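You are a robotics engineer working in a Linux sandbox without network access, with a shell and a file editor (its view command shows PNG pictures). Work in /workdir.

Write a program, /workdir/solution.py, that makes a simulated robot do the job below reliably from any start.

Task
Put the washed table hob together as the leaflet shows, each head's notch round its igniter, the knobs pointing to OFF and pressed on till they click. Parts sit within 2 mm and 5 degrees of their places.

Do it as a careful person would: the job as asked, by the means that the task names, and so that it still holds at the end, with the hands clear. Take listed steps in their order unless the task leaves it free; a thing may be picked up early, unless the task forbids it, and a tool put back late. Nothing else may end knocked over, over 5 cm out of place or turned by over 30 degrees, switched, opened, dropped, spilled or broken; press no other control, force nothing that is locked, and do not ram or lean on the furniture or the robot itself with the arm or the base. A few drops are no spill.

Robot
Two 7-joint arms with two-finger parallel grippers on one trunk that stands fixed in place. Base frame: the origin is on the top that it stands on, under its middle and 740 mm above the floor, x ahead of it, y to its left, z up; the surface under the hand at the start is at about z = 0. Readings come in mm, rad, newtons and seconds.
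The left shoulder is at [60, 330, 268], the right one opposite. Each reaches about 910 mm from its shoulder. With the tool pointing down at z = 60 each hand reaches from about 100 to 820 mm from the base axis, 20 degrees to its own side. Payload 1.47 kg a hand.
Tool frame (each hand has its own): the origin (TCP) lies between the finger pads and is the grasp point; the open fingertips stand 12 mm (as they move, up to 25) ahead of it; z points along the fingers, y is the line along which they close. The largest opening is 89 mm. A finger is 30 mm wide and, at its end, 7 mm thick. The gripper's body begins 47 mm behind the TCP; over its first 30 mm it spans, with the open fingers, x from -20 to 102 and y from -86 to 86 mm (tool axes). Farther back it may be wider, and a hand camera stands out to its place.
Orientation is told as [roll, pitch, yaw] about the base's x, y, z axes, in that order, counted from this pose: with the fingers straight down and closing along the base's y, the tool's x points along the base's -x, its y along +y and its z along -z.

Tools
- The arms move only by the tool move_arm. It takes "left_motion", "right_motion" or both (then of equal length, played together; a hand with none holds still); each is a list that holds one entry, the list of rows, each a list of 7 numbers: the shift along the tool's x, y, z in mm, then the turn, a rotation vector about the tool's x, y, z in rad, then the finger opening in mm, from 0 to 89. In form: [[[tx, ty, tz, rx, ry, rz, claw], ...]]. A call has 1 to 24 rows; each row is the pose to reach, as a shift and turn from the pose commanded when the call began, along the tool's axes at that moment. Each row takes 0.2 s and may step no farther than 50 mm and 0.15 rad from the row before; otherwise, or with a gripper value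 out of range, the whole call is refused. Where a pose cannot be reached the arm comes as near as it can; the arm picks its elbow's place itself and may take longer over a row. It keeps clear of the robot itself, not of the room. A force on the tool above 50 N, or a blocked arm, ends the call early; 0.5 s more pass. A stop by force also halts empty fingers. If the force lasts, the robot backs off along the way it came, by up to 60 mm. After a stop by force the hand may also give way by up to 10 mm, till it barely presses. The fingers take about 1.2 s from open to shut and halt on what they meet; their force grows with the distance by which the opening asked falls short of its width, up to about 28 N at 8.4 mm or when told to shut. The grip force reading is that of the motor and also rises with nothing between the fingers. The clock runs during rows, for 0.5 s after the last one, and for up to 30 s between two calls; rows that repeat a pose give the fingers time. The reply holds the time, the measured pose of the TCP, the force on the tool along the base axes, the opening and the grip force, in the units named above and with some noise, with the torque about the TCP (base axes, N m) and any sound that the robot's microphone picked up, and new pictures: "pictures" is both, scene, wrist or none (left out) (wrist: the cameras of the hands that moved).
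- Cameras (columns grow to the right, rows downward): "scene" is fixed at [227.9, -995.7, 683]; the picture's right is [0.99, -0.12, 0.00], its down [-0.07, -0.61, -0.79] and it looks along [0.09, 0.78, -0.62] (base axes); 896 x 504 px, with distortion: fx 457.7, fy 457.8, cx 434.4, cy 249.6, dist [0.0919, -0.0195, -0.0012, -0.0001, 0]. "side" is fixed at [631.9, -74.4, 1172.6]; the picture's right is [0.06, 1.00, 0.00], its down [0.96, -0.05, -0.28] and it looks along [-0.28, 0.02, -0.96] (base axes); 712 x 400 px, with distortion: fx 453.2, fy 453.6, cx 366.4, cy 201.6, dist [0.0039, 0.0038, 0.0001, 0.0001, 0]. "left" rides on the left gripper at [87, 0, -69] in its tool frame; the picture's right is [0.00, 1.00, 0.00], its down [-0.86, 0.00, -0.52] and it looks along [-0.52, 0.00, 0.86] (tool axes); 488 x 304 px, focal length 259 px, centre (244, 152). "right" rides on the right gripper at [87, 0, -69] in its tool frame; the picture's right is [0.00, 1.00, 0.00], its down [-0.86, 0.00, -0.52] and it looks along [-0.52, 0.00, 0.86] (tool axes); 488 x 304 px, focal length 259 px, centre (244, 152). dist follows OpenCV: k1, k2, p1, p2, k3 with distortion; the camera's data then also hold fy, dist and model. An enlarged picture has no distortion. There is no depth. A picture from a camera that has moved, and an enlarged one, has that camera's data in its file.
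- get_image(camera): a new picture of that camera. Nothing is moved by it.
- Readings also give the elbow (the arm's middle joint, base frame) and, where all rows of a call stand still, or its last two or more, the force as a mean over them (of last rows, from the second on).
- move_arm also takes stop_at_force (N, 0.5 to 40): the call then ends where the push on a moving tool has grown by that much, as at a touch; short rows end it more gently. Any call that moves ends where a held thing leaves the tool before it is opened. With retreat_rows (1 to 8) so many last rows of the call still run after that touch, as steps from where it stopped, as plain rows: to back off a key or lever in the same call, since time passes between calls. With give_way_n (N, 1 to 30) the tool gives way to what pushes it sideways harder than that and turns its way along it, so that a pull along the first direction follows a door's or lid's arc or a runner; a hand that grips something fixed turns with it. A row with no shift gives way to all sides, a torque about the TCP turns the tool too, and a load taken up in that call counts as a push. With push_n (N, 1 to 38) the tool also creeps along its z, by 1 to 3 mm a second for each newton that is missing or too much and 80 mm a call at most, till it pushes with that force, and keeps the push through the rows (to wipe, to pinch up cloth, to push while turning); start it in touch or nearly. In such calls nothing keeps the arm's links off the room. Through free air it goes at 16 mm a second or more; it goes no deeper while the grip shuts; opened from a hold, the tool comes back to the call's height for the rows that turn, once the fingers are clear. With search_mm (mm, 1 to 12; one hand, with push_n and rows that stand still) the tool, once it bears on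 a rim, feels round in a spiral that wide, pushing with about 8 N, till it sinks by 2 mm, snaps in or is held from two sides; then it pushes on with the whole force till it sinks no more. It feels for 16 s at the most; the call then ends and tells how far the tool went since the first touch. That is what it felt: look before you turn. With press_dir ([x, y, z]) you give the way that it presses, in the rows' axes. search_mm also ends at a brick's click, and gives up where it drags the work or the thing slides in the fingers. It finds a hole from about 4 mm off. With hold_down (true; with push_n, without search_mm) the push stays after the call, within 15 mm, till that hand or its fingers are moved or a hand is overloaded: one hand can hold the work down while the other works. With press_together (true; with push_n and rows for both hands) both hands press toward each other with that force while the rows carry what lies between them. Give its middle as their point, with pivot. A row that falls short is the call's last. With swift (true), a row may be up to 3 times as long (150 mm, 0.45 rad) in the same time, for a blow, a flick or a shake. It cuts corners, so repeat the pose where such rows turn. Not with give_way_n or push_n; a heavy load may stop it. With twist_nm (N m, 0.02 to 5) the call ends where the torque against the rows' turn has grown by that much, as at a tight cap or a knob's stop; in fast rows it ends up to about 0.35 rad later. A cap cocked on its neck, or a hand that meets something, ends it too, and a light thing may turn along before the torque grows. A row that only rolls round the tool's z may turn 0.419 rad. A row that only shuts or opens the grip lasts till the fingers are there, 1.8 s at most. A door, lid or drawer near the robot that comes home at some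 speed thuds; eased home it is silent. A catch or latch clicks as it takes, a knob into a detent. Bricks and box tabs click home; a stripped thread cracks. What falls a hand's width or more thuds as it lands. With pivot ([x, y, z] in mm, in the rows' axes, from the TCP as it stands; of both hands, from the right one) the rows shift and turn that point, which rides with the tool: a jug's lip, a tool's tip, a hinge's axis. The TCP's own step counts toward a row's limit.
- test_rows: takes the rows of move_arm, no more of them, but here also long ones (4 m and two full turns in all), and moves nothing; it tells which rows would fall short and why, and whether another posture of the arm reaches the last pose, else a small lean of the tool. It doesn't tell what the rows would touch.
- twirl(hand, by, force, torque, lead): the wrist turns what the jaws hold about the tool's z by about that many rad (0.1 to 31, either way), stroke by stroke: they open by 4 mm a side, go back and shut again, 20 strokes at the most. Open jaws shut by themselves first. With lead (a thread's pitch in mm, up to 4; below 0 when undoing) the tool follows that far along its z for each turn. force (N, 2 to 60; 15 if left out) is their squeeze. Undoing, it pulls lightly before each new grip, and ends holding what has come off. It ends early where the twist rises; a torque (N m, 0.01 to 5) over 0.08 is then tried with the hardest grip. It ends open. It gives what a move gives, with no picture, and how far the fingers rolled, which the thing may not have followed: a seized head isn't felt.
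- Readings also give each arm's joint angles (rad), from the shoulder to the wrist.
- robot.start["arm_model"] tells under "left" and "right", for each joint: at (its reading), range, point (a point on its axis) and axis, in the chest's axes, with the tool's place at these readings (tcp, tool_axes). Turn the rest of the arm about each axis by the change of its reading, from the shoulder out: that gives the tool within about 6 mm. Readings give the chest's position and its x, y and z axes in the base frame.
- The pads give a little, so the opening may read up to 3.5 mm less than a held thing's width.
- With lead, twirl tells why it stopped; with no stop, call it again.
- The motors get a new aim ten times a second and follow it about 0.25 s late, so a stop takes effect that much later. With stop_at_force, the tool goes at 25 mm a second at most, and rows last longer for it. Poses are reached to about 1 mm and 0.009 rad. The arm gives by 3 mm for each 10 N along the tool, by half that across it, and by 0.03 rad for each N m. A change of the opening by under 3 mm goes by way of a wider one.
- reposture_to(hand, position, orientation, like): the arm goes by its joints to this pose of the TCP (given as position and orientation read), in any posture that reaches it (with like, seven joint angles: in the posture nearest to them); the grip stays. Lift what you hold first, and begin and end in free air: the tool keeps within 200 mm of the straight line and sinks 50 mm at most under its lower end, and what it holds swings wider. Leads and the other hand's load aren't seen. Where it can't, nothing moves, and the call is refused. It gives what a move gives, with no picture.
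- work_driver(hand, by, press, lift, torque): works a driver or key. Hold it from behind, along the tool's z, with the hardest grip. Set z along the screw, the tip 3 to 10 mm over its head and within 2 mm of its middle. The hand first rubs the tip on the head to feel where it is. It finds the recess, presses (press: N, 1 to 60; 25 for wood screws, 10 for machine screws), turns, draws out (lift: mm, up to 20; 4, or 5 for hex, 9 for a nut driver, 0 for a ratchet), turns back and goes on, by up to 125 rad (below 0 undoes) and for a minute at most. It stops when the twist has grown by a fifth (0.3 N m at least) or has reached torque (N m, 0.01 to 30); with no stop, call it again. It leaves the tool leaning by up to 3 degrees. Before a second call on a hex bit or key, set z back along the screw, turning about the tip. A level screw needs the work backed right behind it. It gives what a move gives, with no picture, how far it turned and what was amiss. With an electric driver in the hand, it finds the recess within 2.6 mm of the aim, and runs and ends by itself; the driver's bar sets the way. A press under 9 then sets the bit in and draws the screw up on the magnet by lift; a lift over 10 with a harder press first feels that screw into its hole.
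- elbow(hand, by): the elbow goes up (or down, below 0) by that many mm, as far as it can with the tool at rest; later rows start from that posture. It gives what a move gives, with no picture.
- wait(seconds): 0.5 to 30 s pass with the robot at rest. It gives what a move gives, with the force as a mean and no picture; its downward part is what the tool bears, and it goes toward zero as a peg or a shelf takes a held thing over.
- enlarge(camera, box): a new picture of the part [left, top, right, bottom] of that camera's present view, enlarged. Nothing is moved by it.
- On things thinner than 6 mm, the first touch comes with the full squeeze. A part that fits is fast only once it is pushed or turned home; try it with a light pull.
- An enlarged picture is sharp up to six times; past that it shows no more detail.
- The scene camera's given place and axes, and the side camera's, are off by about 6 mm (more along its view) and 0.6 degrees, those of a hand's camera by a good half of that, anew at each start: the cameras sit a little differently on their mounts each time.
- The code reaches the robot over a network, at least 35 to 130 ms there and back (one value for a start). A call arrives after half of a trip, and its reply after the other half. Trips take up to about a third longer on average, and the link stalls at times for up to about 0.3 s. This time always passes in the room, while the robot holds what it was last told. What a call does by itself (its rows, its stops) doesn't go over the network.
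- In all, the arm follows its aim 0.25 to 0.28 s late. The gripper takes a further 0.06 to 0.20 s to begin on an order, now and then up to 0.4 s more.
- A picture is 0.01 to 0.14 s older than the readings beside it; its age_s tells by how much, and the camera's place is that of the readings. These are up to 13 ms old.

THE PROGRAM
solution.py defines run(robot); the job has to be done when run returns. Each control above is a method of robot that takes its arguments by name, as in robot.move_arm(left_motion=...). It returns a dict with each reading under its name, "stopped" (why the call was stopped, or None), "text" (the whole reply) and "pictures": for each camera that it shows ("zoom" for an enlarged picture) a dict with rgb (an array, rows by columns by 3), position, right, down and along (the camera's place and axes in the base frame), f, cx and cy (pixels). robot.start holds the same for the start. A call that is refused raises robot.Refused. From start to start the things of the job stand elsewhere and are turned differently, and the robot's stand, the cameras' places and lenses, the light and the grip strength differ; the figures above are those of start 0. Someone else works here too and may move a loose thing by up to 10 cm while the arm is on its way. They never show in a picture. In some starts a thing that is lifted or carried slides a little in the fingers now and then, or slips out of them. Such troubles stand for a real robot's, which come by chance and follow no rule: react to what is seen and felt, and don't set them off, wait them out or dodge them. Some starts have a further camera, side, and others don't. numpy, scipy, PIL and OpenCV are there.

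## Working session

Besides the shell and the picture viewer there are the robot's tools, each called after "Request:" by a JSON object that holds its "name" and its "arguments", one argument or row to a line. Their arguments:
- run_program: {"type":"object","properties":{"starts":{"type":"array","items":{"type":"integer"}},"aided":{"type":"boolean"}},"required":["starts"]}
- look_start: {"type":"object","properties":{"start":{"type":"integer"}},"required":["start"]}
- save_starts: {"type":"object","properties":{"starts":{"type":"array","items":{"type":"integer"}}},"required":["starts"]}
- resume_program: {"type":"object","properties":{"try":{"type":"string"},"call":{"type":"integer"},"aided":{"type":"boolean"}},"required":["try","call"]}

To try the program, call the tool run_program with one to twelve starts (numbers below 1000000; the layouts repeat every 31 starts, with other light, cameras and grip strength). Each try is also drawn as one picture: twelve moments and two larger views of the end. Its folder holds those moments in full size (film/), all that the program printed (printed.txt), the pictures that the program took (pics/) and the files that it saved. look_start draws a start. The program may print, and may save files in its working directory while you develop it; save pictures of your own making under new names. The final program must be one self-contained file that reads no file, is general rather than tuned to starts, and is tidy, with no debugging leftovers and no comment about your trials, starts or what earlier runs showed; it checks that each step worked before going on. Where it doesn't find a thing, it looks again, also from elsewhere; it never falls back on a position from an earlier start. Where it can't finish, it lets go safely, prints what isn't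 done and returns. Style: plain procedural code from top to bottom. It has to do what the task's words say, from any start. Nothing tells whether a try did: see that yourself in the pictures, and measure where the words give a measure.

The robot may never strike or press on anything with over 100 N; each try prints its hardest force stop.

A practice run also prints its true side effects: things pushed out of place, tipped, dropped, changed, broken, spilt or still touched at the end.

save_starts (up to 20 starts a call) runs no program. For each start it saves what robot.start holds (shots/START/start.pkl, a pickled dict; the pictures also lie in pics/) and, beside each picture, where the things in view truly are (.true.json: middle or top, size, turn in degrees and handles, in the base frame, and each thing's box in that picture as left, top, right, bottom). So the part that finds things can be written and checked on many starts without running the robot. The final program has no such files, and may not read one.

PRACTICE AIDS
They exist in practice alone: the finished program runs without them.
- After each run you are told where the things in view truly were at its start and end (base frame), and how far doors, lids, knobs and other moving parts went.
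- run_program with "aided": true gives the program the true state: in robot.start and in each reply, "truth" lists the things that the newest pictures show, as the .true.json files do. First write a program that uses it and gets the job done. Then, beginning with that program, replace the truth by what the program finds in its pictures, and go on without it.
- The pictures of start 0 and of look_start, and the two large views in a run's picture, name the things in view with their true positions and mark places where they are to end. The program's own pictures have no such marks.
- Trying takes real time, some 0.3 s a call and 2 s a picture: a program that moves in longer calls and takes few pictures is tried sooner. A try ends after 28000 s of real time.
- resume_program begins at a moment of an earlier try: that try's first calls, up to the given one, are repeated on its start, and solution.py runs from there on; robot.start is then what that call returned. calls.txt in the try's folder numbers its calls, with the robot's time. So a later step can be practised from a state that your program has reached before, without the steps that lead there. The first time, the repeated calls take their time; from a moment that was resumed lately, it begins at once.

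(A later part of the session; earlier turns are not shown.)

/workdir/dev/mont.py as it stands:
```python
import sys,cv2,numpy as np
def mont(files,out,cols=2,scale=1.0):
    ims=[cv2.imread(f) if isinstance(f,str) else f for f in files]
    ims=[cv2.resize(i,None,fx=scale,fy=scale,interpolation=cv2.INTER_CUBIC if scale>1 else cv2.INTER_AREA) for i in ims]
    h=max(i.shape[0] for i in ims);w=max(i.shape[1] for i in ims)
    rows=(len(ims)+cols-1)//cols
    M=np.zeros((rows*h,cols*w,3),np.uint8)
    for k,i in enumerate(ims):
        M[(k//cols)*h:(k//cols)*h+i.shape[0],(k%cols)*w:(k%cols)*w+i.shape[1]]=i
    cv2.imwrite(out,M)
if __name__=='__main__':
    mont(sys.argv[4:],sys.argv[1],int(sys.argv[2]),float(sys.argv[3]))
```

```bash
cd /workdir; cat runs/006_start0/printed.txt | cut -c1-900
```

```text
{'stopped': None, 'text': "right hand would fall short: row 2, 3, 4 (row 2: the arm would meet the robot's body; short by 161.0 mm and 0.0 rad; another posture of the arm reaches the last pose)", 'right hand would fall short': "row 2, 3, 4 (row 2: the arm would meet the robot's body; short by 161.0 mm and 0.0 rad; another posture of the arm reaches the last pose)", 'pictures': {}}
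1.1976439952850342
{'stopped': None, 'text': 'every row is in reach', 'every row is in reach': '', 'pictures': {}}
1.3696739673614502
{'stopped': None, 'text': 'right hand would fall short: row 1 (row 1: the arm would meet the other arm; short by 71.0 mm and 0.0 rad; no clear posture reaches the last pose from here; it does with the tool turned by [0.367, 0.367, 0.0] rad about the base axes)', 'right hand would fall short': 'row 1 (row 1: the arm would meet the other arm; short by 71.0 mm and 0.0 rad; no clear posture reaches the last pose from here; it does with the tool turned by [0.367, 0.367, 0.0] rad about the base axes)', 'pictures': {}}
1.904512643814087
time_s: 5.2
left_position: [368.7, 131.7, 315.6]
left_orientation: [0.0, 0.0, 0.0]
left_wrist_force: [-0.5, -0.3, 0.4]
left_wrist_torque: [-0.01, 0.01, 0.01]
left_width: 88.8
left_grip_force: 0.0
left_joint angles: [1.068, -0.421, -0.405, 2.164, -0.166, 1.372, -2.414]
left_elbow: [40.8, 406.4, 555.3]
right_position: [400.1, -330.0, 299.7]
right_orientation: [0.0, 0.0, 1.569]
right_wrist_force: [0.9, 0.5, -0.1]
right_wrist_torque: [-0.03, 0.02, -0.02]
right_width: 88.9
right_grip_force: 0.0
right_joint angles: [-0.344, -0.496, 0.276, 2.283, 0.133, 1.34, 1.442]
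right_elbow: [-24.0, -284.4, 548.2]
chest position: [0.1, 0.1, 268.0]
chest axes: [[1.0, 0.0, 0.0], [0.0, 1.0, 0.0], [0.0, 0.0, 1.0]]
6.993422985076904
6.4 [400.6, -330.5, 200.9] [0.0, 0.0, 1.571] [-0.335, -0.431, 0.311, 2.52, 0.148, 1.04, 1.443] [-6.1, -290.7, 554.0] None
8.9 [398.5, -100.8, 199.2] [0.004, 0.002, 2.199] [-0.056, -0.206, 0.623, 2.304, 0.14, 1.012, 1.426] [43.3, -298.9, 564.5] None
11.7 [250.2, -549.5, 197.5] [0.005, -0.012, 0.704] [-0.824, -0.602, -0.038, 2.669, -0.01, 1.08, 1.588] [-25.2, -239.3, 537.1] None
13.5 [100.5, -650.2, 200.8] [-0.007, 0.005, -0.004] [-1.187, -0.499, -0.236, 2.58, -0.136, 1.047, 1.819] [15.1, -243.6, 552.2] None
17.4 [400.1, -328.0, 201.7] [-0.004, 0.002, 1.569] [-0.354, -0.442, 0.333, 2.522, 0.162, 1.042, 1.44] [-7.3, -286.7, 552.8] None
20.3 [399.6, -330.6, 199.4] [0.0, -0.002, 3.006] [-0.099, -0.414, 0.091, 2.527, 0.042, 1.028, 0.098] [-8.6, -318.7, 557.2] None
23.6 [400.2, -330.1, 200.3] [0.002, 0.0, -1.588] [0.192, -0.421, -0.18, 2.525, -0.086, 1.03, -1.482] [-7.4, -351.6, 553.9] None
26.8 [400.3, -330.1, 200.2] [-0.002, 0.0, 2.997] [-0.091, -0.412, 0.084, 2.524, 0.04, 1.03, 0.108] [-8.1, -319.6, 558.7] None
29.5 [400.0, -329.9, 200.2] [0.002, 0.002, 1.574] [-0.332, -0.433, 0.309, 2.522, 0.147, 1.038, 1.443] [-7.4, -290.2, 556.4] None
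30.673738479614258
target [420, -300, 180]
30.3 [420.1, -299.6, 179.8] [0.002, 0.002, 1.572] [-0.312, -0.328, 0.382, 2.496, 0.145, 0.958, 1.534] [17.4, -297.3, 559.8] None
31.1 [419.8, -299.9, 179.7] [0.0, 0.0, 1.572] [-0.312, -0.332, 0.38, 2.499, 0.147, 0.956, 1.532] [18.5, -296.2, 560.9] None
31.8 [421.0, -300.1, 180.8] [-0.001, 0.0, 1.564] [-0.314, -0.33, 0.38, 2.494, 0.147, 0.96, 1.541] [17.4, -297.1, 563.2] None
32.6 [419.3, -300.0, 179.1] [0.0, 0.0, 1.574] [-0.312, -0.332, 0.38, 2.501, 0.148, 0.955, 1.531] [22.1, -295.4, 564.6] None
target [420, -300, 150]
33.4 [419.9, -299.9, 150.2] [0.0, 0.0, 1.573] [-0.316, -0.276, 0.394, 2.545, 0.138, 0.859, 1.543] [40.3, -300.2, 565.2] None
34.2 [419.4, -300.1, 150.1] [0.0, 0.0, 1.564] [-0.316, -0.279, 0.394, 2.548, 0.14, 0.857, 1.55] [34.6, -301.1, 563.6] None
35.0 [420.4, -300.2, 150.1] [0.0, 0.0, 1.573] [-0.316, -0.276, 0.393, 2.545, 0.138, 0.857, 1.543] [34.1, -301.8, 560.5] None
35.7 [420.4, -300.2, 150.1] [0.0, 0.0, 1.573] [-0.316, -0.276, 0.394, 2.545, 0.138, 0.857, 1.543] [34.1, -301.8, 560.5] None
target [421, -300, 150]
36.5 [420.4, -300.2, 150.1] [0.0, 0.0, 1.564] [-0.316, -0.276, 0.394, 2.545, 0.138, 0.857, 1.552] [34.1, -301.8, 560.5] None
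37.3 [420.5, -298.8, 150.1] [0.0, 0.0, 1.573] [-0.314, -0.274, 0.396, 2.545, 0.138, 0.855, 1.546] [34.1, -301.8, 560.5] None
38.0 [421.5, -300.3, 149.9] [0.0, 0.0, 1.573] [-0.318, -0.271, 0.393, 2.541, 0.136, 0.855, 1.543] [33.3, -299.8, 564.9] None
38.8 [420.5, -300.3, 150.0] [0.0, 0.0, 1.564] [-0.318, -0.274, 0.394, 2.545, 0.138, 0.855, 1.552] [35.1, -299.8, 564.4] None
target [421, -301, 150]
39.6 [421.5, -301.5, 149.9] [0.0, 0.0, 1.573] [-0.318, -0.271, 0.391, 2.541, 0.134, 0.855, 1.541] [37.2, -300.6, 562.7] None
40.4 [421.7, -300.4, 149.9] [0.0, 0.0, 1.573] [-0.316, -0.271, 0.394, 2.541, 0.136, 0.855, 1.545] [37.2, -300.6, 562.7] None
41.1 [420.4, -301.3, 149.9] [0.0, 0.0, 1.564] [-0.318, -0.274, 0.393, 2.545, 0.138, 0.855, 1.55] [33.3, -300.3, 563.8] None
41.9 [421.5, -301.5, 149.9] [0.0, 0.0, 1.573] [-0.318, -0.271, 0.391, 2.541, 0.134, 0.855, 1.541] [36.6, -301.5, 560.6] None
target [420.5, -300.5, 150]
42.7 [420.4, -299.9, 149.6] [0.0, 0.0, 1.573] [-0.314, -0.274, 0.393, 2.545, 0.138, 0.855, 1.543] [34.0, -300.0, 564.0] None
43.5 [420.2, -300.1, 150.6] [0.0, 0.0, 1.564] [-0.316, -0.276, 0.394, 2.543, 0.138, 0.859, 1.552] [34.4, -302.8, 561.9] None
44.2 [420.5, -301.1, 149.7] [0.0, 0.0, 1.572] [-0.316, -0.274, 0.391, 2.546, 0.138, 0.855, 1.541] [35.0, -302.6, 563.4] None
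45.0 [420.3, -299.8, 150.8] [0.0, 0.0, 1.572] [-0.314, -0.276, 0.393, 2.543, 0.138, 0.859, 1.543] [35.0, -302.6, 563.4] None
47.01393008232117
46.6 [380.4, -119.7, 260.4] [0.0, 0.002, 1.571] [-0.138, -0.393, 0.628, 2.257, 0.241, 1.218, 1.941] [-5.1, -287.9, 553.4] None
51.7 [379.7, 119.7, 394.2] [0.002, -0.804, -1.574] [-0.229, -0.557, 0.255, 2.255, 0.942, 1.496, 1.447] [-50.1, 293.4, 541.6] None
53.2 [379.7, -120.3, 260.8] [-0.002, -0.001, 1.566] [-0.138, -0.398, 0.627, 2.262, 0.244, 1.216, 1.943] [-10.9, -291.1, 556.3] None
88.9 0.0
55.4 [380.1, -120.2, 259.6] [-0.001, 0.007, 1.574] [-0.138, -0.393, 0.632, 2.258, 0.236, 1.216, 1.941] [-7.7, -287.8, 556.7] None
40.3 0.0
57.6 [380.4, -120.1, 259.5] [0.006, -0.002, 1.566] [-0.138, -0.389, 0.627, 2.257, 0.244, 1.22, 1.943] [-6.3, -290.0, 554.6] None
0.1 21.5
61.5 [380.2, -120.3, 260.2] [-0.002, 0.002, 3.135] [0.129, -0.344, 0.4, 2.265, 0.141, 1.196, 0.461] [5.1, -319.0, 557.7] None
89.1 0.1
63.7 [380.1, -120.1, 259.7] [-0.004, -0.007, 3.136] [0.129, -0.337, 0.396, 2.26, 0.145, 1.201, 0.457] [3.5, -315.8, 560.7] None
0.2 21.0
81.58539271354675
```

```bash
cd /workdir/runs/006_start0; python3 ../../dev/mont.py ../../view/a.png 3 1.3 hand0.png handz0.png handz1.png handz2.png hand3.png handz3.png handz4.png film/11*.png; ls film; python3 -c "
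import cv2;print(cv2.imread('film.png').shape)"; python3 ../../dev/mont.py ../../view/a.png 3 1.3 hand0.png handz0.png handz1.png handz2.png hand3.png handz3.png handz4.png
```

```text
00_0s.png
01_5s.png
02_12s.png
03_17s.png
04_24s.png
05_30s.png
06_40s.png
07_47s.png
08_52s.png
09_57s.png
10_63s.png
11_64s.png
(1000, 1280, 3)
```

View /workdir/view/a.png

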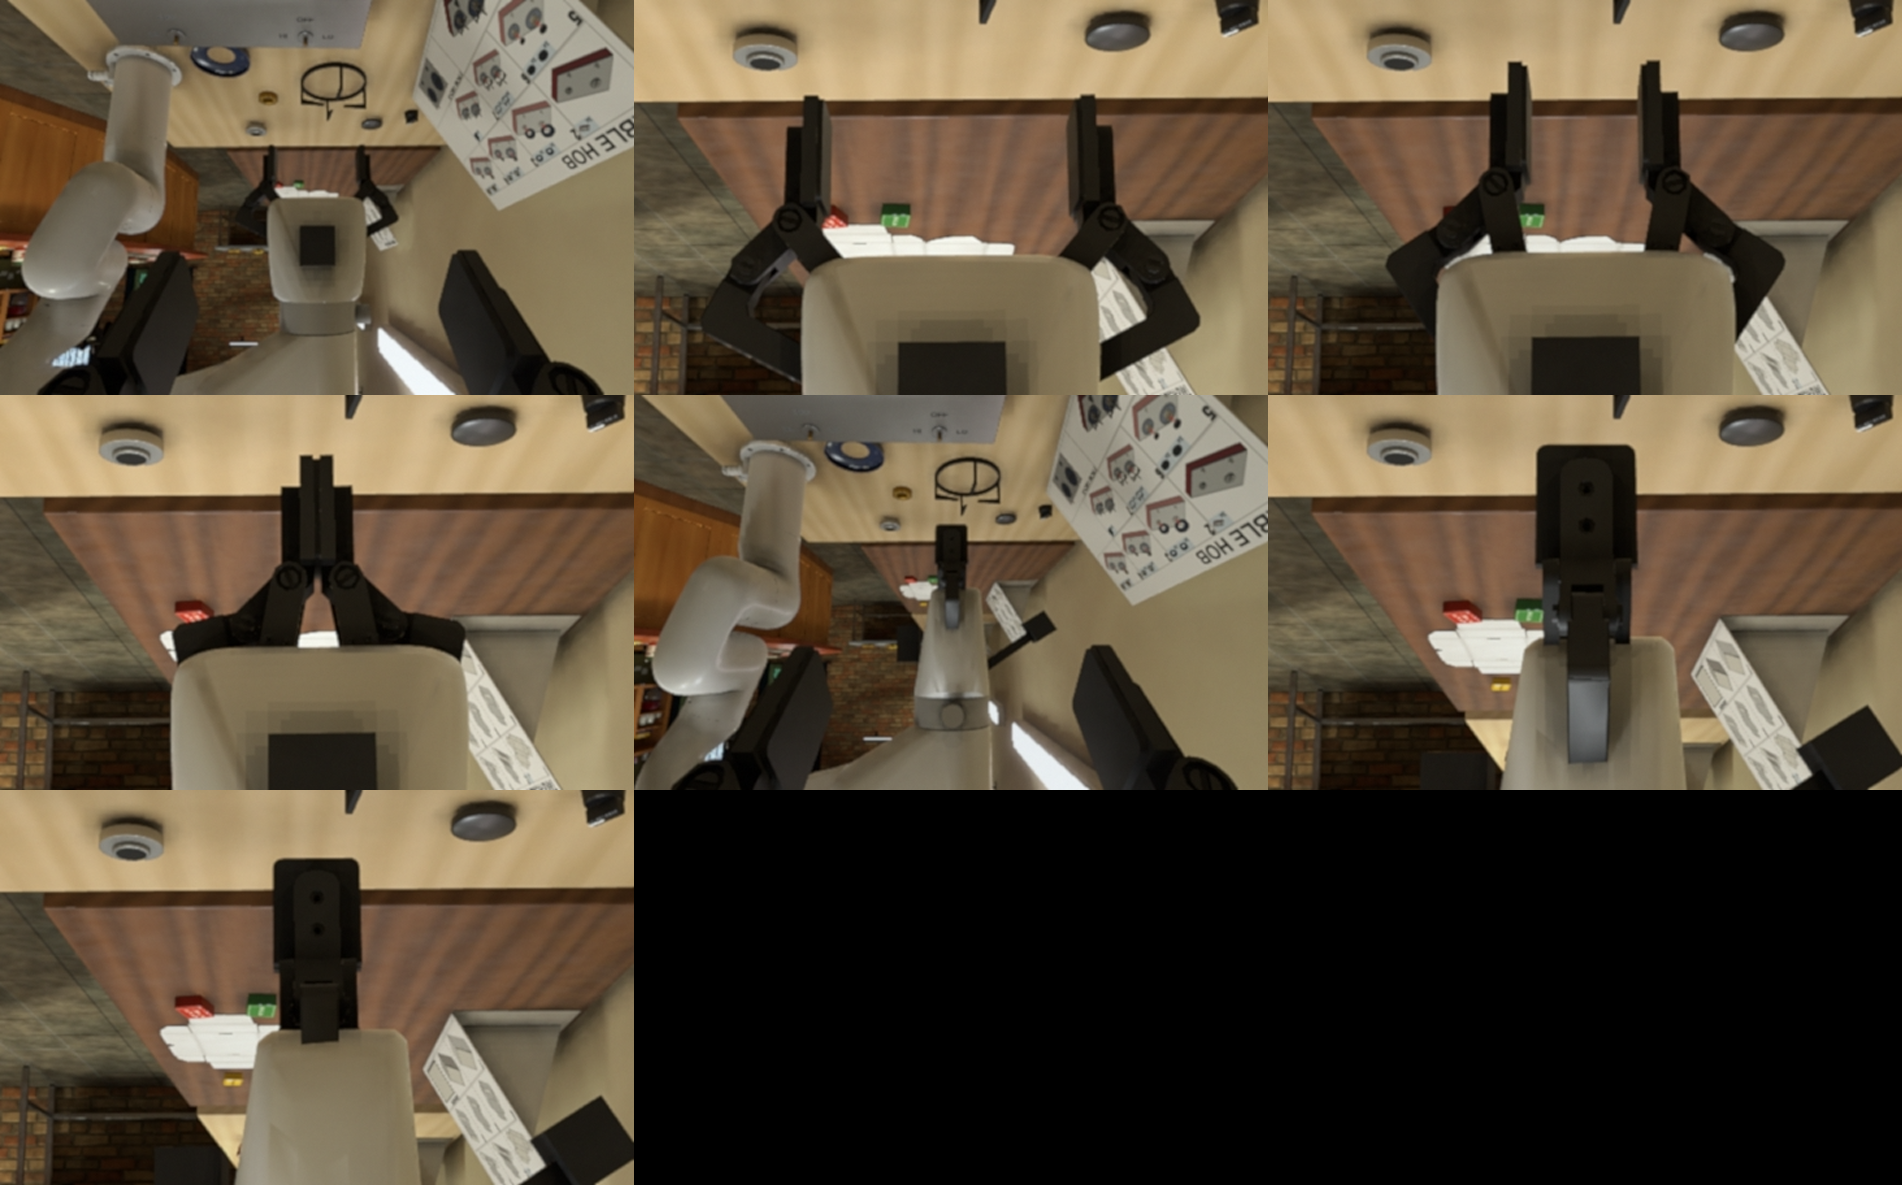

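```bash
cd /workdir; cat > dev/ortho.py <<'E'
import pickle,numpy as np,cv2,sys
sys.path.insert(0,'dev')
from mont import mont
def projd(pic,P):
    d=P-pic['position']; z=d@pic['along']; x=d@pic['right']/z; y=d@pic['down']/z
    if 'dist' in pic:
        k1,k2,p1,p2,k3=pic['dist']; r2=x*x+y*y; r2=np.minimum(r2,2); s=1+k1*r2+k2*r2*r2
        x,y=x*s+2*p1*x*y+p2*(r2+2*x*x),y*s+p1*(r2+2*y*y)+2*p2*x*y
    u=pic['cx']+pic['f']*x; v=pic['cy']+pic.get('fy',pic['f'])*y
    return np.where(z>0,u,-1),v
if __name__=='__main__':
    ims=[]
    for s,c in ((1,'side'),(1,'scene'),(13,'side'),(13,'scene'),(6,'side'),(6,'scene'),(12,'side'),(30,'side')):
        pic=pickle.load(open(f'shots/{s}/start.pkl','rb'))['pictures'][c]
        xs=np.arange(900,-250,-2.5); ys=np.arange(1100,-1100,-2.5)
        X,Y=np.meshgrid(xs,ys,indexing='ij'); P=np.stack([X,Y,0*X],-1)
        u,v=projd(pic,P)
        im=cv2.remap(pic['rgb'][:,:,::-1].copy(),u.astype('f4'),v.astype('f4'),cv2.INTER_LINEAR)
        for x in range(-200,900,200):
            r=int((900-x)/2.5); im[r,::4]=(0,255,0); cv2.putText(im,str(x),(0,r),0,.4,(0,255,255))
        for y in range(-1000,1100,200):
            c_=int((1100-y)/2.5); im[::4,c_]=(0,255,0); cv2.putText(im,str(y),(c_,12),0,.4,(0,255,255))
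        ims.append(im)
    mont(ims,'view/a.png',2,1)
E
python3 dev/ortho.py; python3 - <<'E'
import json
print(set((t['name'],tuple(t['size']),tuple(t['foot_top_z'])) for s in range(31) for t in json.load(open(f'/workdir/shots/{s}/pics/000_side.true.json'))['things']))
E
```

```text
{('large burner head', (56.0, 55.0, 24.0), (0.0, 24.0)), ('large burner cap', (56.0, 56.0, 15.0), (0.0, 15.0)), ('small burner head', (45.0, 44.0, 24.0), (0.0, 24.0)), ('small flame ring', (43.0, 43.0, 12.0), (0.0, 12.0)), ('table hob leaflet', (420.0, 193.0, 265.0), (0.0, 265.0)), ('large spill dish', (122.0, 122.0, 15.0), (0.0, 15.0)), ('large pan support', (136.0, 136.0, 56.0), (0.0, 56.0)), ('table hob body', (350.0, 252.0, 80.0), (0.0, 80.0)), ('small spill dish', (104.0, 104.0, 15.0), (0.0, 15.0)), ('small pan support', (118.0, 118.0, 56.0), (0.0, 56.0)), ('hob knob', (36.0, 36.0, 28.0), (0.0, 28.0)), ('small burner cap', (45.0, 45.0, 15.0), (0.0, 15.0)), ('large flame ring', (54.0, 54.0, 12.0), (0.0, 12.0))}
```

View /workdir/view/a.png

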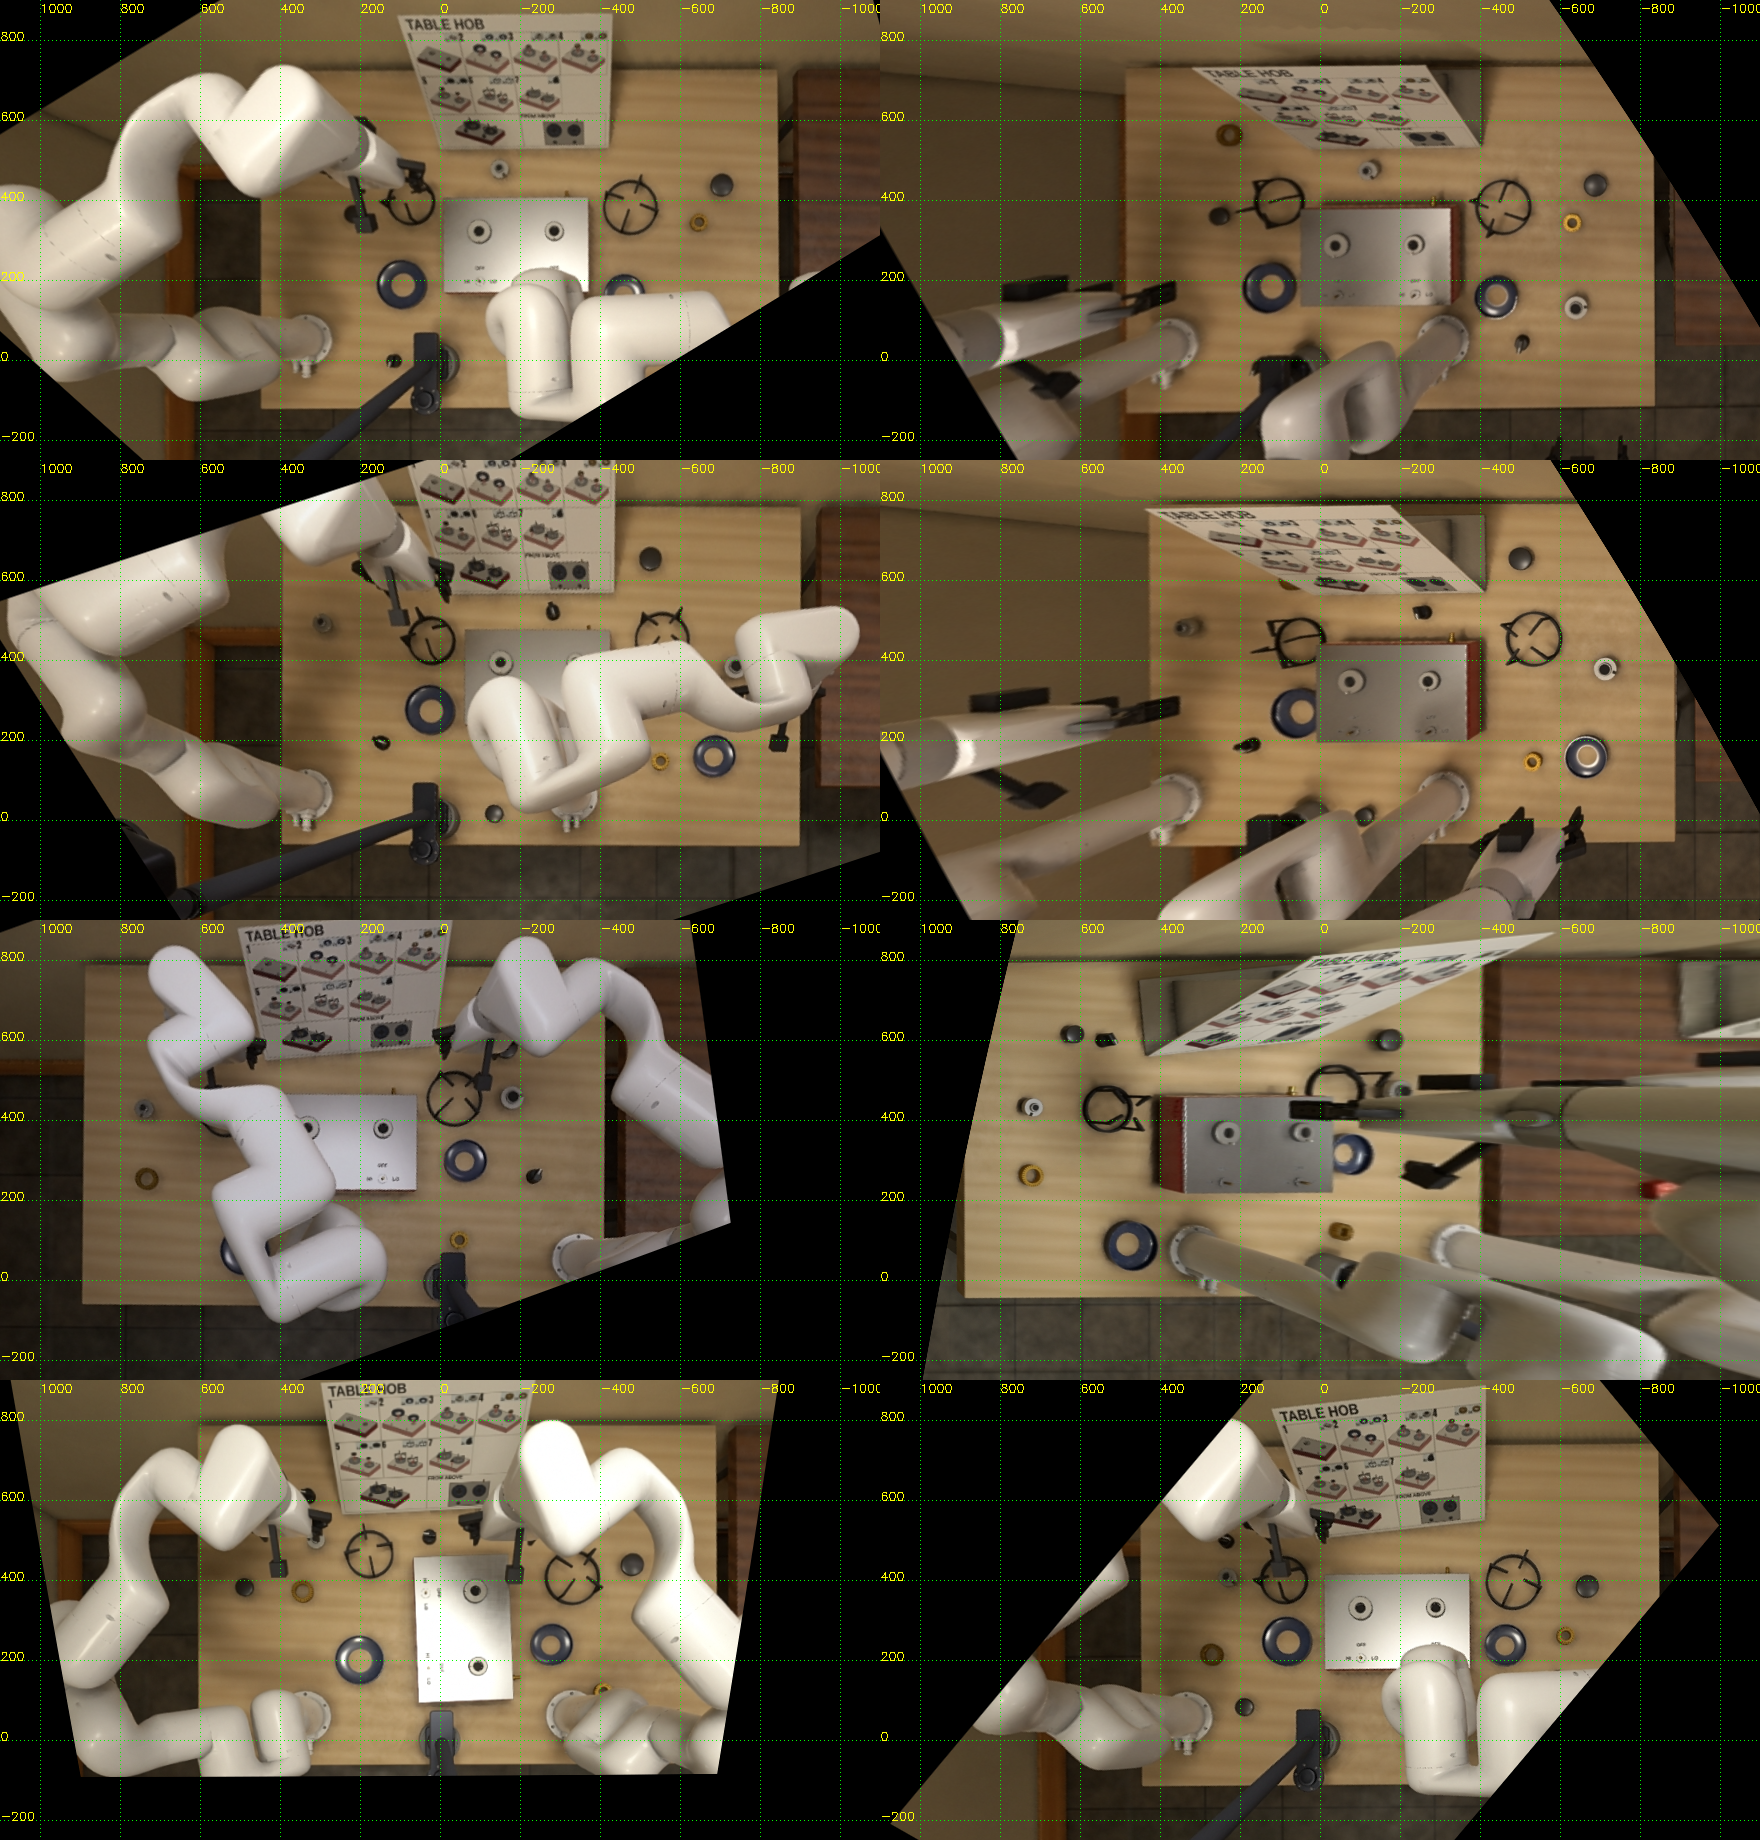

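```bash
cd /workdir; cat > dev/m0.py <<'E'
import numpy as np, cv2, pickle, time
from scipy.spatial.transform import Rotation as Rot
DOWN=np.diag([-1.,1.,-1.]); TAU=2*np.pi
S={}
def mat(p=(0,0,0),R=np.eye(3)):
    T=np.eye(4); T[:3,:3]=R; T[:3,3]=p; return T
def rz(a): return Rot.from_euler('z',a).as_matrix()
def tool(p,yaw=0,lean=0): return mat(p,Rot.from_euler('yz',[lean,yaw]).as_matrix()@DOWN)
def heading(T): return np.arctan2(-T[0,1],T[1,1])
def measured(h):
    r=S['reply']; return mat(r[h+'_position'],Rot.from_euler('xyz',r[h+'_orientation']).as_matrix()@DOWN)
def cam_of(pic): return mat(pic['position'],Rot.from_matrix(np.c_[pic['right'],pic['down'],pic['along']]).as_matrix())
def begin(robot):
    S.update(robot=robot,reply=robot.start,aim={},claw={},mount={},sh={})
    for h in ('left','right'):
        S['aim'][h]=measured(h); S['claw'][h]=89.
        S['mount'][h]=np.linalg.inv(measured(h))@cam_of(robot.start['pictures'][h])
        S['sh'][h]=np.array([60,330. if h=='left' else -330.,268])
def play(h,poses,claw=None,**kw):
    if claw is not None: S['claw'][h]=float(claw)
    for i in range(0,len(poses),24):
        rows=[]; inv=np.linalg.inv(S['aim'][h])
        for T in poses[i:i+24]:
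            D=inv@T; rows.append([*map(float,D[:3,3]),*map(float,Rot.from_matrix(D[:3,:3]).as_rotvec()),S['claw'][h]])
        k=dict(kw)
        if i+24<len(poses): k.pop('pictures',None)
        r=S['reply']=S['robot'].move_arm(**{h+'_motion':[rows]},**k)
        S['aim'][h]=poses[i:i+24][-1]
        if r['stopped'] or np.linalg.norm(measured(h)[:3,3]-S['aim'][h][:3,3])>2.5:
            print('resync',r['stopped'],np.round(measured(h)[:3,3]-S['aim'][h][:3,3],1))
            S['aim'][h]=measured(h)
        if r['stopped']: break
    return r
def polar(h,T,now=False):
    d=T[:3,3]-S['sh'][h]; az=np.arctan2(d[1],d[0]); y=heading(T)
    rel=(y-az)%TAU
    if now:
        j7=S['reply'][h+'_joint angles'][6]; e=np.pi+(j7 if h=='left' else -j7)
        rel+=TAU*np.round((e-rel)/TAU)
    tilt=Rot.from_matrix(rz(-y)@T[:3,:3]@DOWN).as_rotvec()
    return np.array([np.hypot(d[0],d[1]),az,T[2,3],rel,*tilt])
def unpolar(h,q):
    return mat([S['sh'][h][0]+q[0]*np.cos(q[1]),S['sh'][h][1]+q[0]*np.sin(q[1]),q[2]],rz(q[1]+q[3])@Rot.from_rotvec(q[4:]).as_matrix()@DOWN)
def arc(h,a,b):
    n=int(np.ceil(max(np.linalg.norm([b[0]-a[0],max(a[0],b[0])*(b[1]-a[1]),b[2]-a[2]])/46,np.linalg.norm([b[1]+b[3]-a[1]-a[3],*(b[4:]-a[4:])])/.14,1)))
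    return [unpolar(h,a+(b-a)*k/n) for k in range(1,n+1)]
def travel(h,T,claw=None,via=None,**kw):
    a=polar(h,S['aim'][h],True); b=polar(h,T); way=[a,b]
    if via:
        a2=a.copy(); b2=b.copy(); a2[2]=max(a[2],via); b2[2]=max(b[2],via); way=[a,a2,b2,b]
    return play(h,sum((arc(h,u,v) for u,v in zip(way,way[1:]) if np.abs(u-v).max()>1e-9),[])+[T],claw,**kw)
def line(h,T,claw=None,step=40,rest=1,**kw):
    A=S['aim'][h]; d=T[:3,3]-A[:3,3]; rv=Rot.from_matrix(T[:3,:3]@A[:3,:3].T).as_rotvec()
    n=int(np.ceil(max(np.linalg.norm(d)/step,np.linalg.norm(rv)/.14,1)))
    return play(h,[mat(A[:3,3]+d*k/n,Rot.from_rotvec(rv*k/n).as_matrix()@A[:3,:3]) for k in range(1,n+1)]+[T]*rest,claw,**kw)
def eye(h,P,dist,tilt,rel):
    """tool pose with the camera dist from P, looking at it tilt off the vertical"""
    d=np.array(P)-S['sh'][h]; yaw=np.arctan2(d[1],d[0])+rel
    T=tool([0,0,0],yaw,np.radians(31.04)-tilt); C=T@S['mount'][h]
    T[:3,3]=np.array(P)-dist*C[:3,2]-C[:3,3]; return T
def zoom(h,P,half,name=None):
    C=measured(h)@S['mount'][h]; q=C[:3,:3].T@(np.array(P)-C[:3,3]); f=S['robot'].start['pictures'][h]['f']
    u,v,hh=244+f*q[0]/q[2],152+f*q[1]/q[2],min(f*half/q[2],152)
    u=np.clip(u,1.605*hh,488-1.605*hh); v=np.clip(v,hh,304-hh)
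    pic=S['robot'].enlarge(camera=h,box=[int(round(x)) for x in (u-1.6*hh,v-hh,u+1.6*hh,v+hh)])['pictures']['zoom']
    if name: keep(name,h,pic)
    return pic
def keep(name,h,pic):
    pic=dict(pic,hand=h,tool=measured(h),width=S['reply'][h+'_width'],mount=S['mount'][h]); pickle.dump(pic,open(name+'.pkl','wb'))
def park(h):
    s=1 if h=='left' else -1
    return travel(h,unpolar(h,np.array([330,s*1.1,330,np.pi,0,0,0])),via=330)
def truth(name,k=0):
    return [t for t in S['robot'].start['truth'] if t['name']==name][k]
E
cat dev/m0.py > solution.py; cat >> solution.py <<'E'
def run(robot):
    begin(robot); d=np.radians
    T={t['name']+('' if t['name']!='hob knob' else str(int(t['centre'][1]>0))):t for t in robot.start['truth']}
    hob=T['table hob body']; c=np.array(hob['centre']); Rh=rz(d(hob['yaw']))
    park('right')
    for h,names in (('left',['large spill dish','large flame ring','small burner cap','small burner head','small pan support']),('right',['small spill dish','small flame ring','large burner head','large pan support','large burner cap','hob knob0'])):
        for k,(rel,tilt) in enumerate(((50,10),(140,30),(220,10),(310,30))):
            r=travel(h,eye(h,c+[0,0,20],290,d(tilt),d(rel)),pictures='wrist'); keep(f'{h}_hob{k}',h,r['pictures'][h])
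            for n,l,half in (('Lseat',[-85,14,30],35),('Sseat',[85,14,30],35),('Lspin',[-85,-100,25],30),('Sspin',[85,-100,25],30)):
                zoom(h,c+Rh@l,half,f'{h}_{n}{k}')
        for n in names:
            t=T[n]; P=np.array(t['centre'])
            far=P[0]>500
            for k,(rel,tilt,dist) in enumerate(((100,5,230),(180,45,190),(260,55,230)) if not far else ((310,15,230),(270,45,190),(330,55,230))):
                travel(h,eye(h,P,dist+(60 if 'support' in n else 0),d(tilt),d(rel)),via=220 if k==0 else None)
                zoom(h,P,t['size'][0]*.6+5,f"{h}_{n.replace(' ','_')}{k}")
        park(h)
E
```

```text
(no output)
```

Request:
{"name": "run_program", "arguments": {
  "starts": [0],
  "aided": true
}}

```text
start 0: the program ran to its end; ended at 171 s after 117 calls; force stops 0; side effects: none; picture: runs/007_start0/film.png
truly, at the start (base frame, mm): table hob body middle [277.0, -73.0, 40.0], turned -2.0 degrees; large spill dish middle [256.0, 232.0, 8.0], turned 64.0 degrees; large burner head middle [220.0, -599.0, 12.0], turned 9.0 degrees; large flame ring middle [327.0, 387.0, 6.0], turned 126.0 degrees; large burner cap middle [524.0, -576.0, 8.0], turned 88.0 degrees; large pan support middle [416.0, -390.0, 28.0], turned -54.0 degrees; small spill dish middle [210.0, -299.0, 8.0], turned 7.0 degrees; small burner head middle [428.0, 359.0, 12.0], turned -54.0 degrees; small flame ring middle [274.0, -444.0, 6.0], turned 66.0 degrees; small burner cap middle [214.0, 364.0, 8.0], turned 88.0 degrees; small pan support middle [442.0, 185.0, 28.0], turned -117.0 degrees; hob knob middle [675.0, 128.0, 14.0], turned -32.0 degrees; hob knob middle [614.0, -528.0, 14.0], turned 142.0 degrees; table hob leaflet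 middle [657.0, -225.0, 133.0], turned -82.0 degrees
truly, at the end (base frame, mm): table hob body middle [277.0, -73.0, 40.0], turned -2.0 degrees; large spill dish middle [256.0, 232.0, 8.0], turned 64.0 degrees; large burner head middle [220.0, -599.0, 12.0], turned 9.0 degrees; large flame ring middle [327.0, 387.0, 6.0], turned 126.0 degrees; large burner cap middle [524.0, -576.0, 8.0], turned 88.0 degrees; large pan support middle [416.0, -390.0, 28.0], turned -54.0 degrees; small spill dish middle [210.0, -299.0, 8.0], turned 7.0 degrees; small burner head middle [428.0, 359.0, 12.0], turned -54.0 degrees; small flame ring middle [274.0, -444.0, 6.0], turned 66.0 degrees; small burner cap middle [214.0, 364.0, 8.0], turned 88.0 degrees; small pan support middle [442.0, 185.0, 28.0], turned -117.0 degrees; hob knob middle [675.0, 128.0, 14.0], turned -32.0 degrees; hob knob middle [614.0, -528.0, 14.0], turned 142.0 degrees
resync None [ 6.1  3.  -0.6]
resync None [ 6.2  3.1 82.7]
resync None [-36.5  21.5 123.2]
resync None [ -0.5 -51.7 107.3]
```

```bash
cd /workdir; cat > dev/pk.py <<'E'
import sys,pickle,cv2,os
sys.path.insert(0,'/workdir/dev')
from mont import mont
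ims=[]
for f in sys.argv[4:]:
    im=pickle.load(open(f,'rb'))['rgb'][:,:,::-1].copy(); cv2.putText(im,os.path.basename(f)[:-4],(2,12),0,.45,(0,255,0)); ims.append(im)
mont(ims,sys.argv[1],int(sys.argv[2]),float(sys.argv[3]))
E
python3 dev/pk.py view/a.png 6 0.66 runs/007_start0/*_{large,small,hob_k}*.pkl runs/007_start0/*_hob?.pkl
```

```text
(no output)
```

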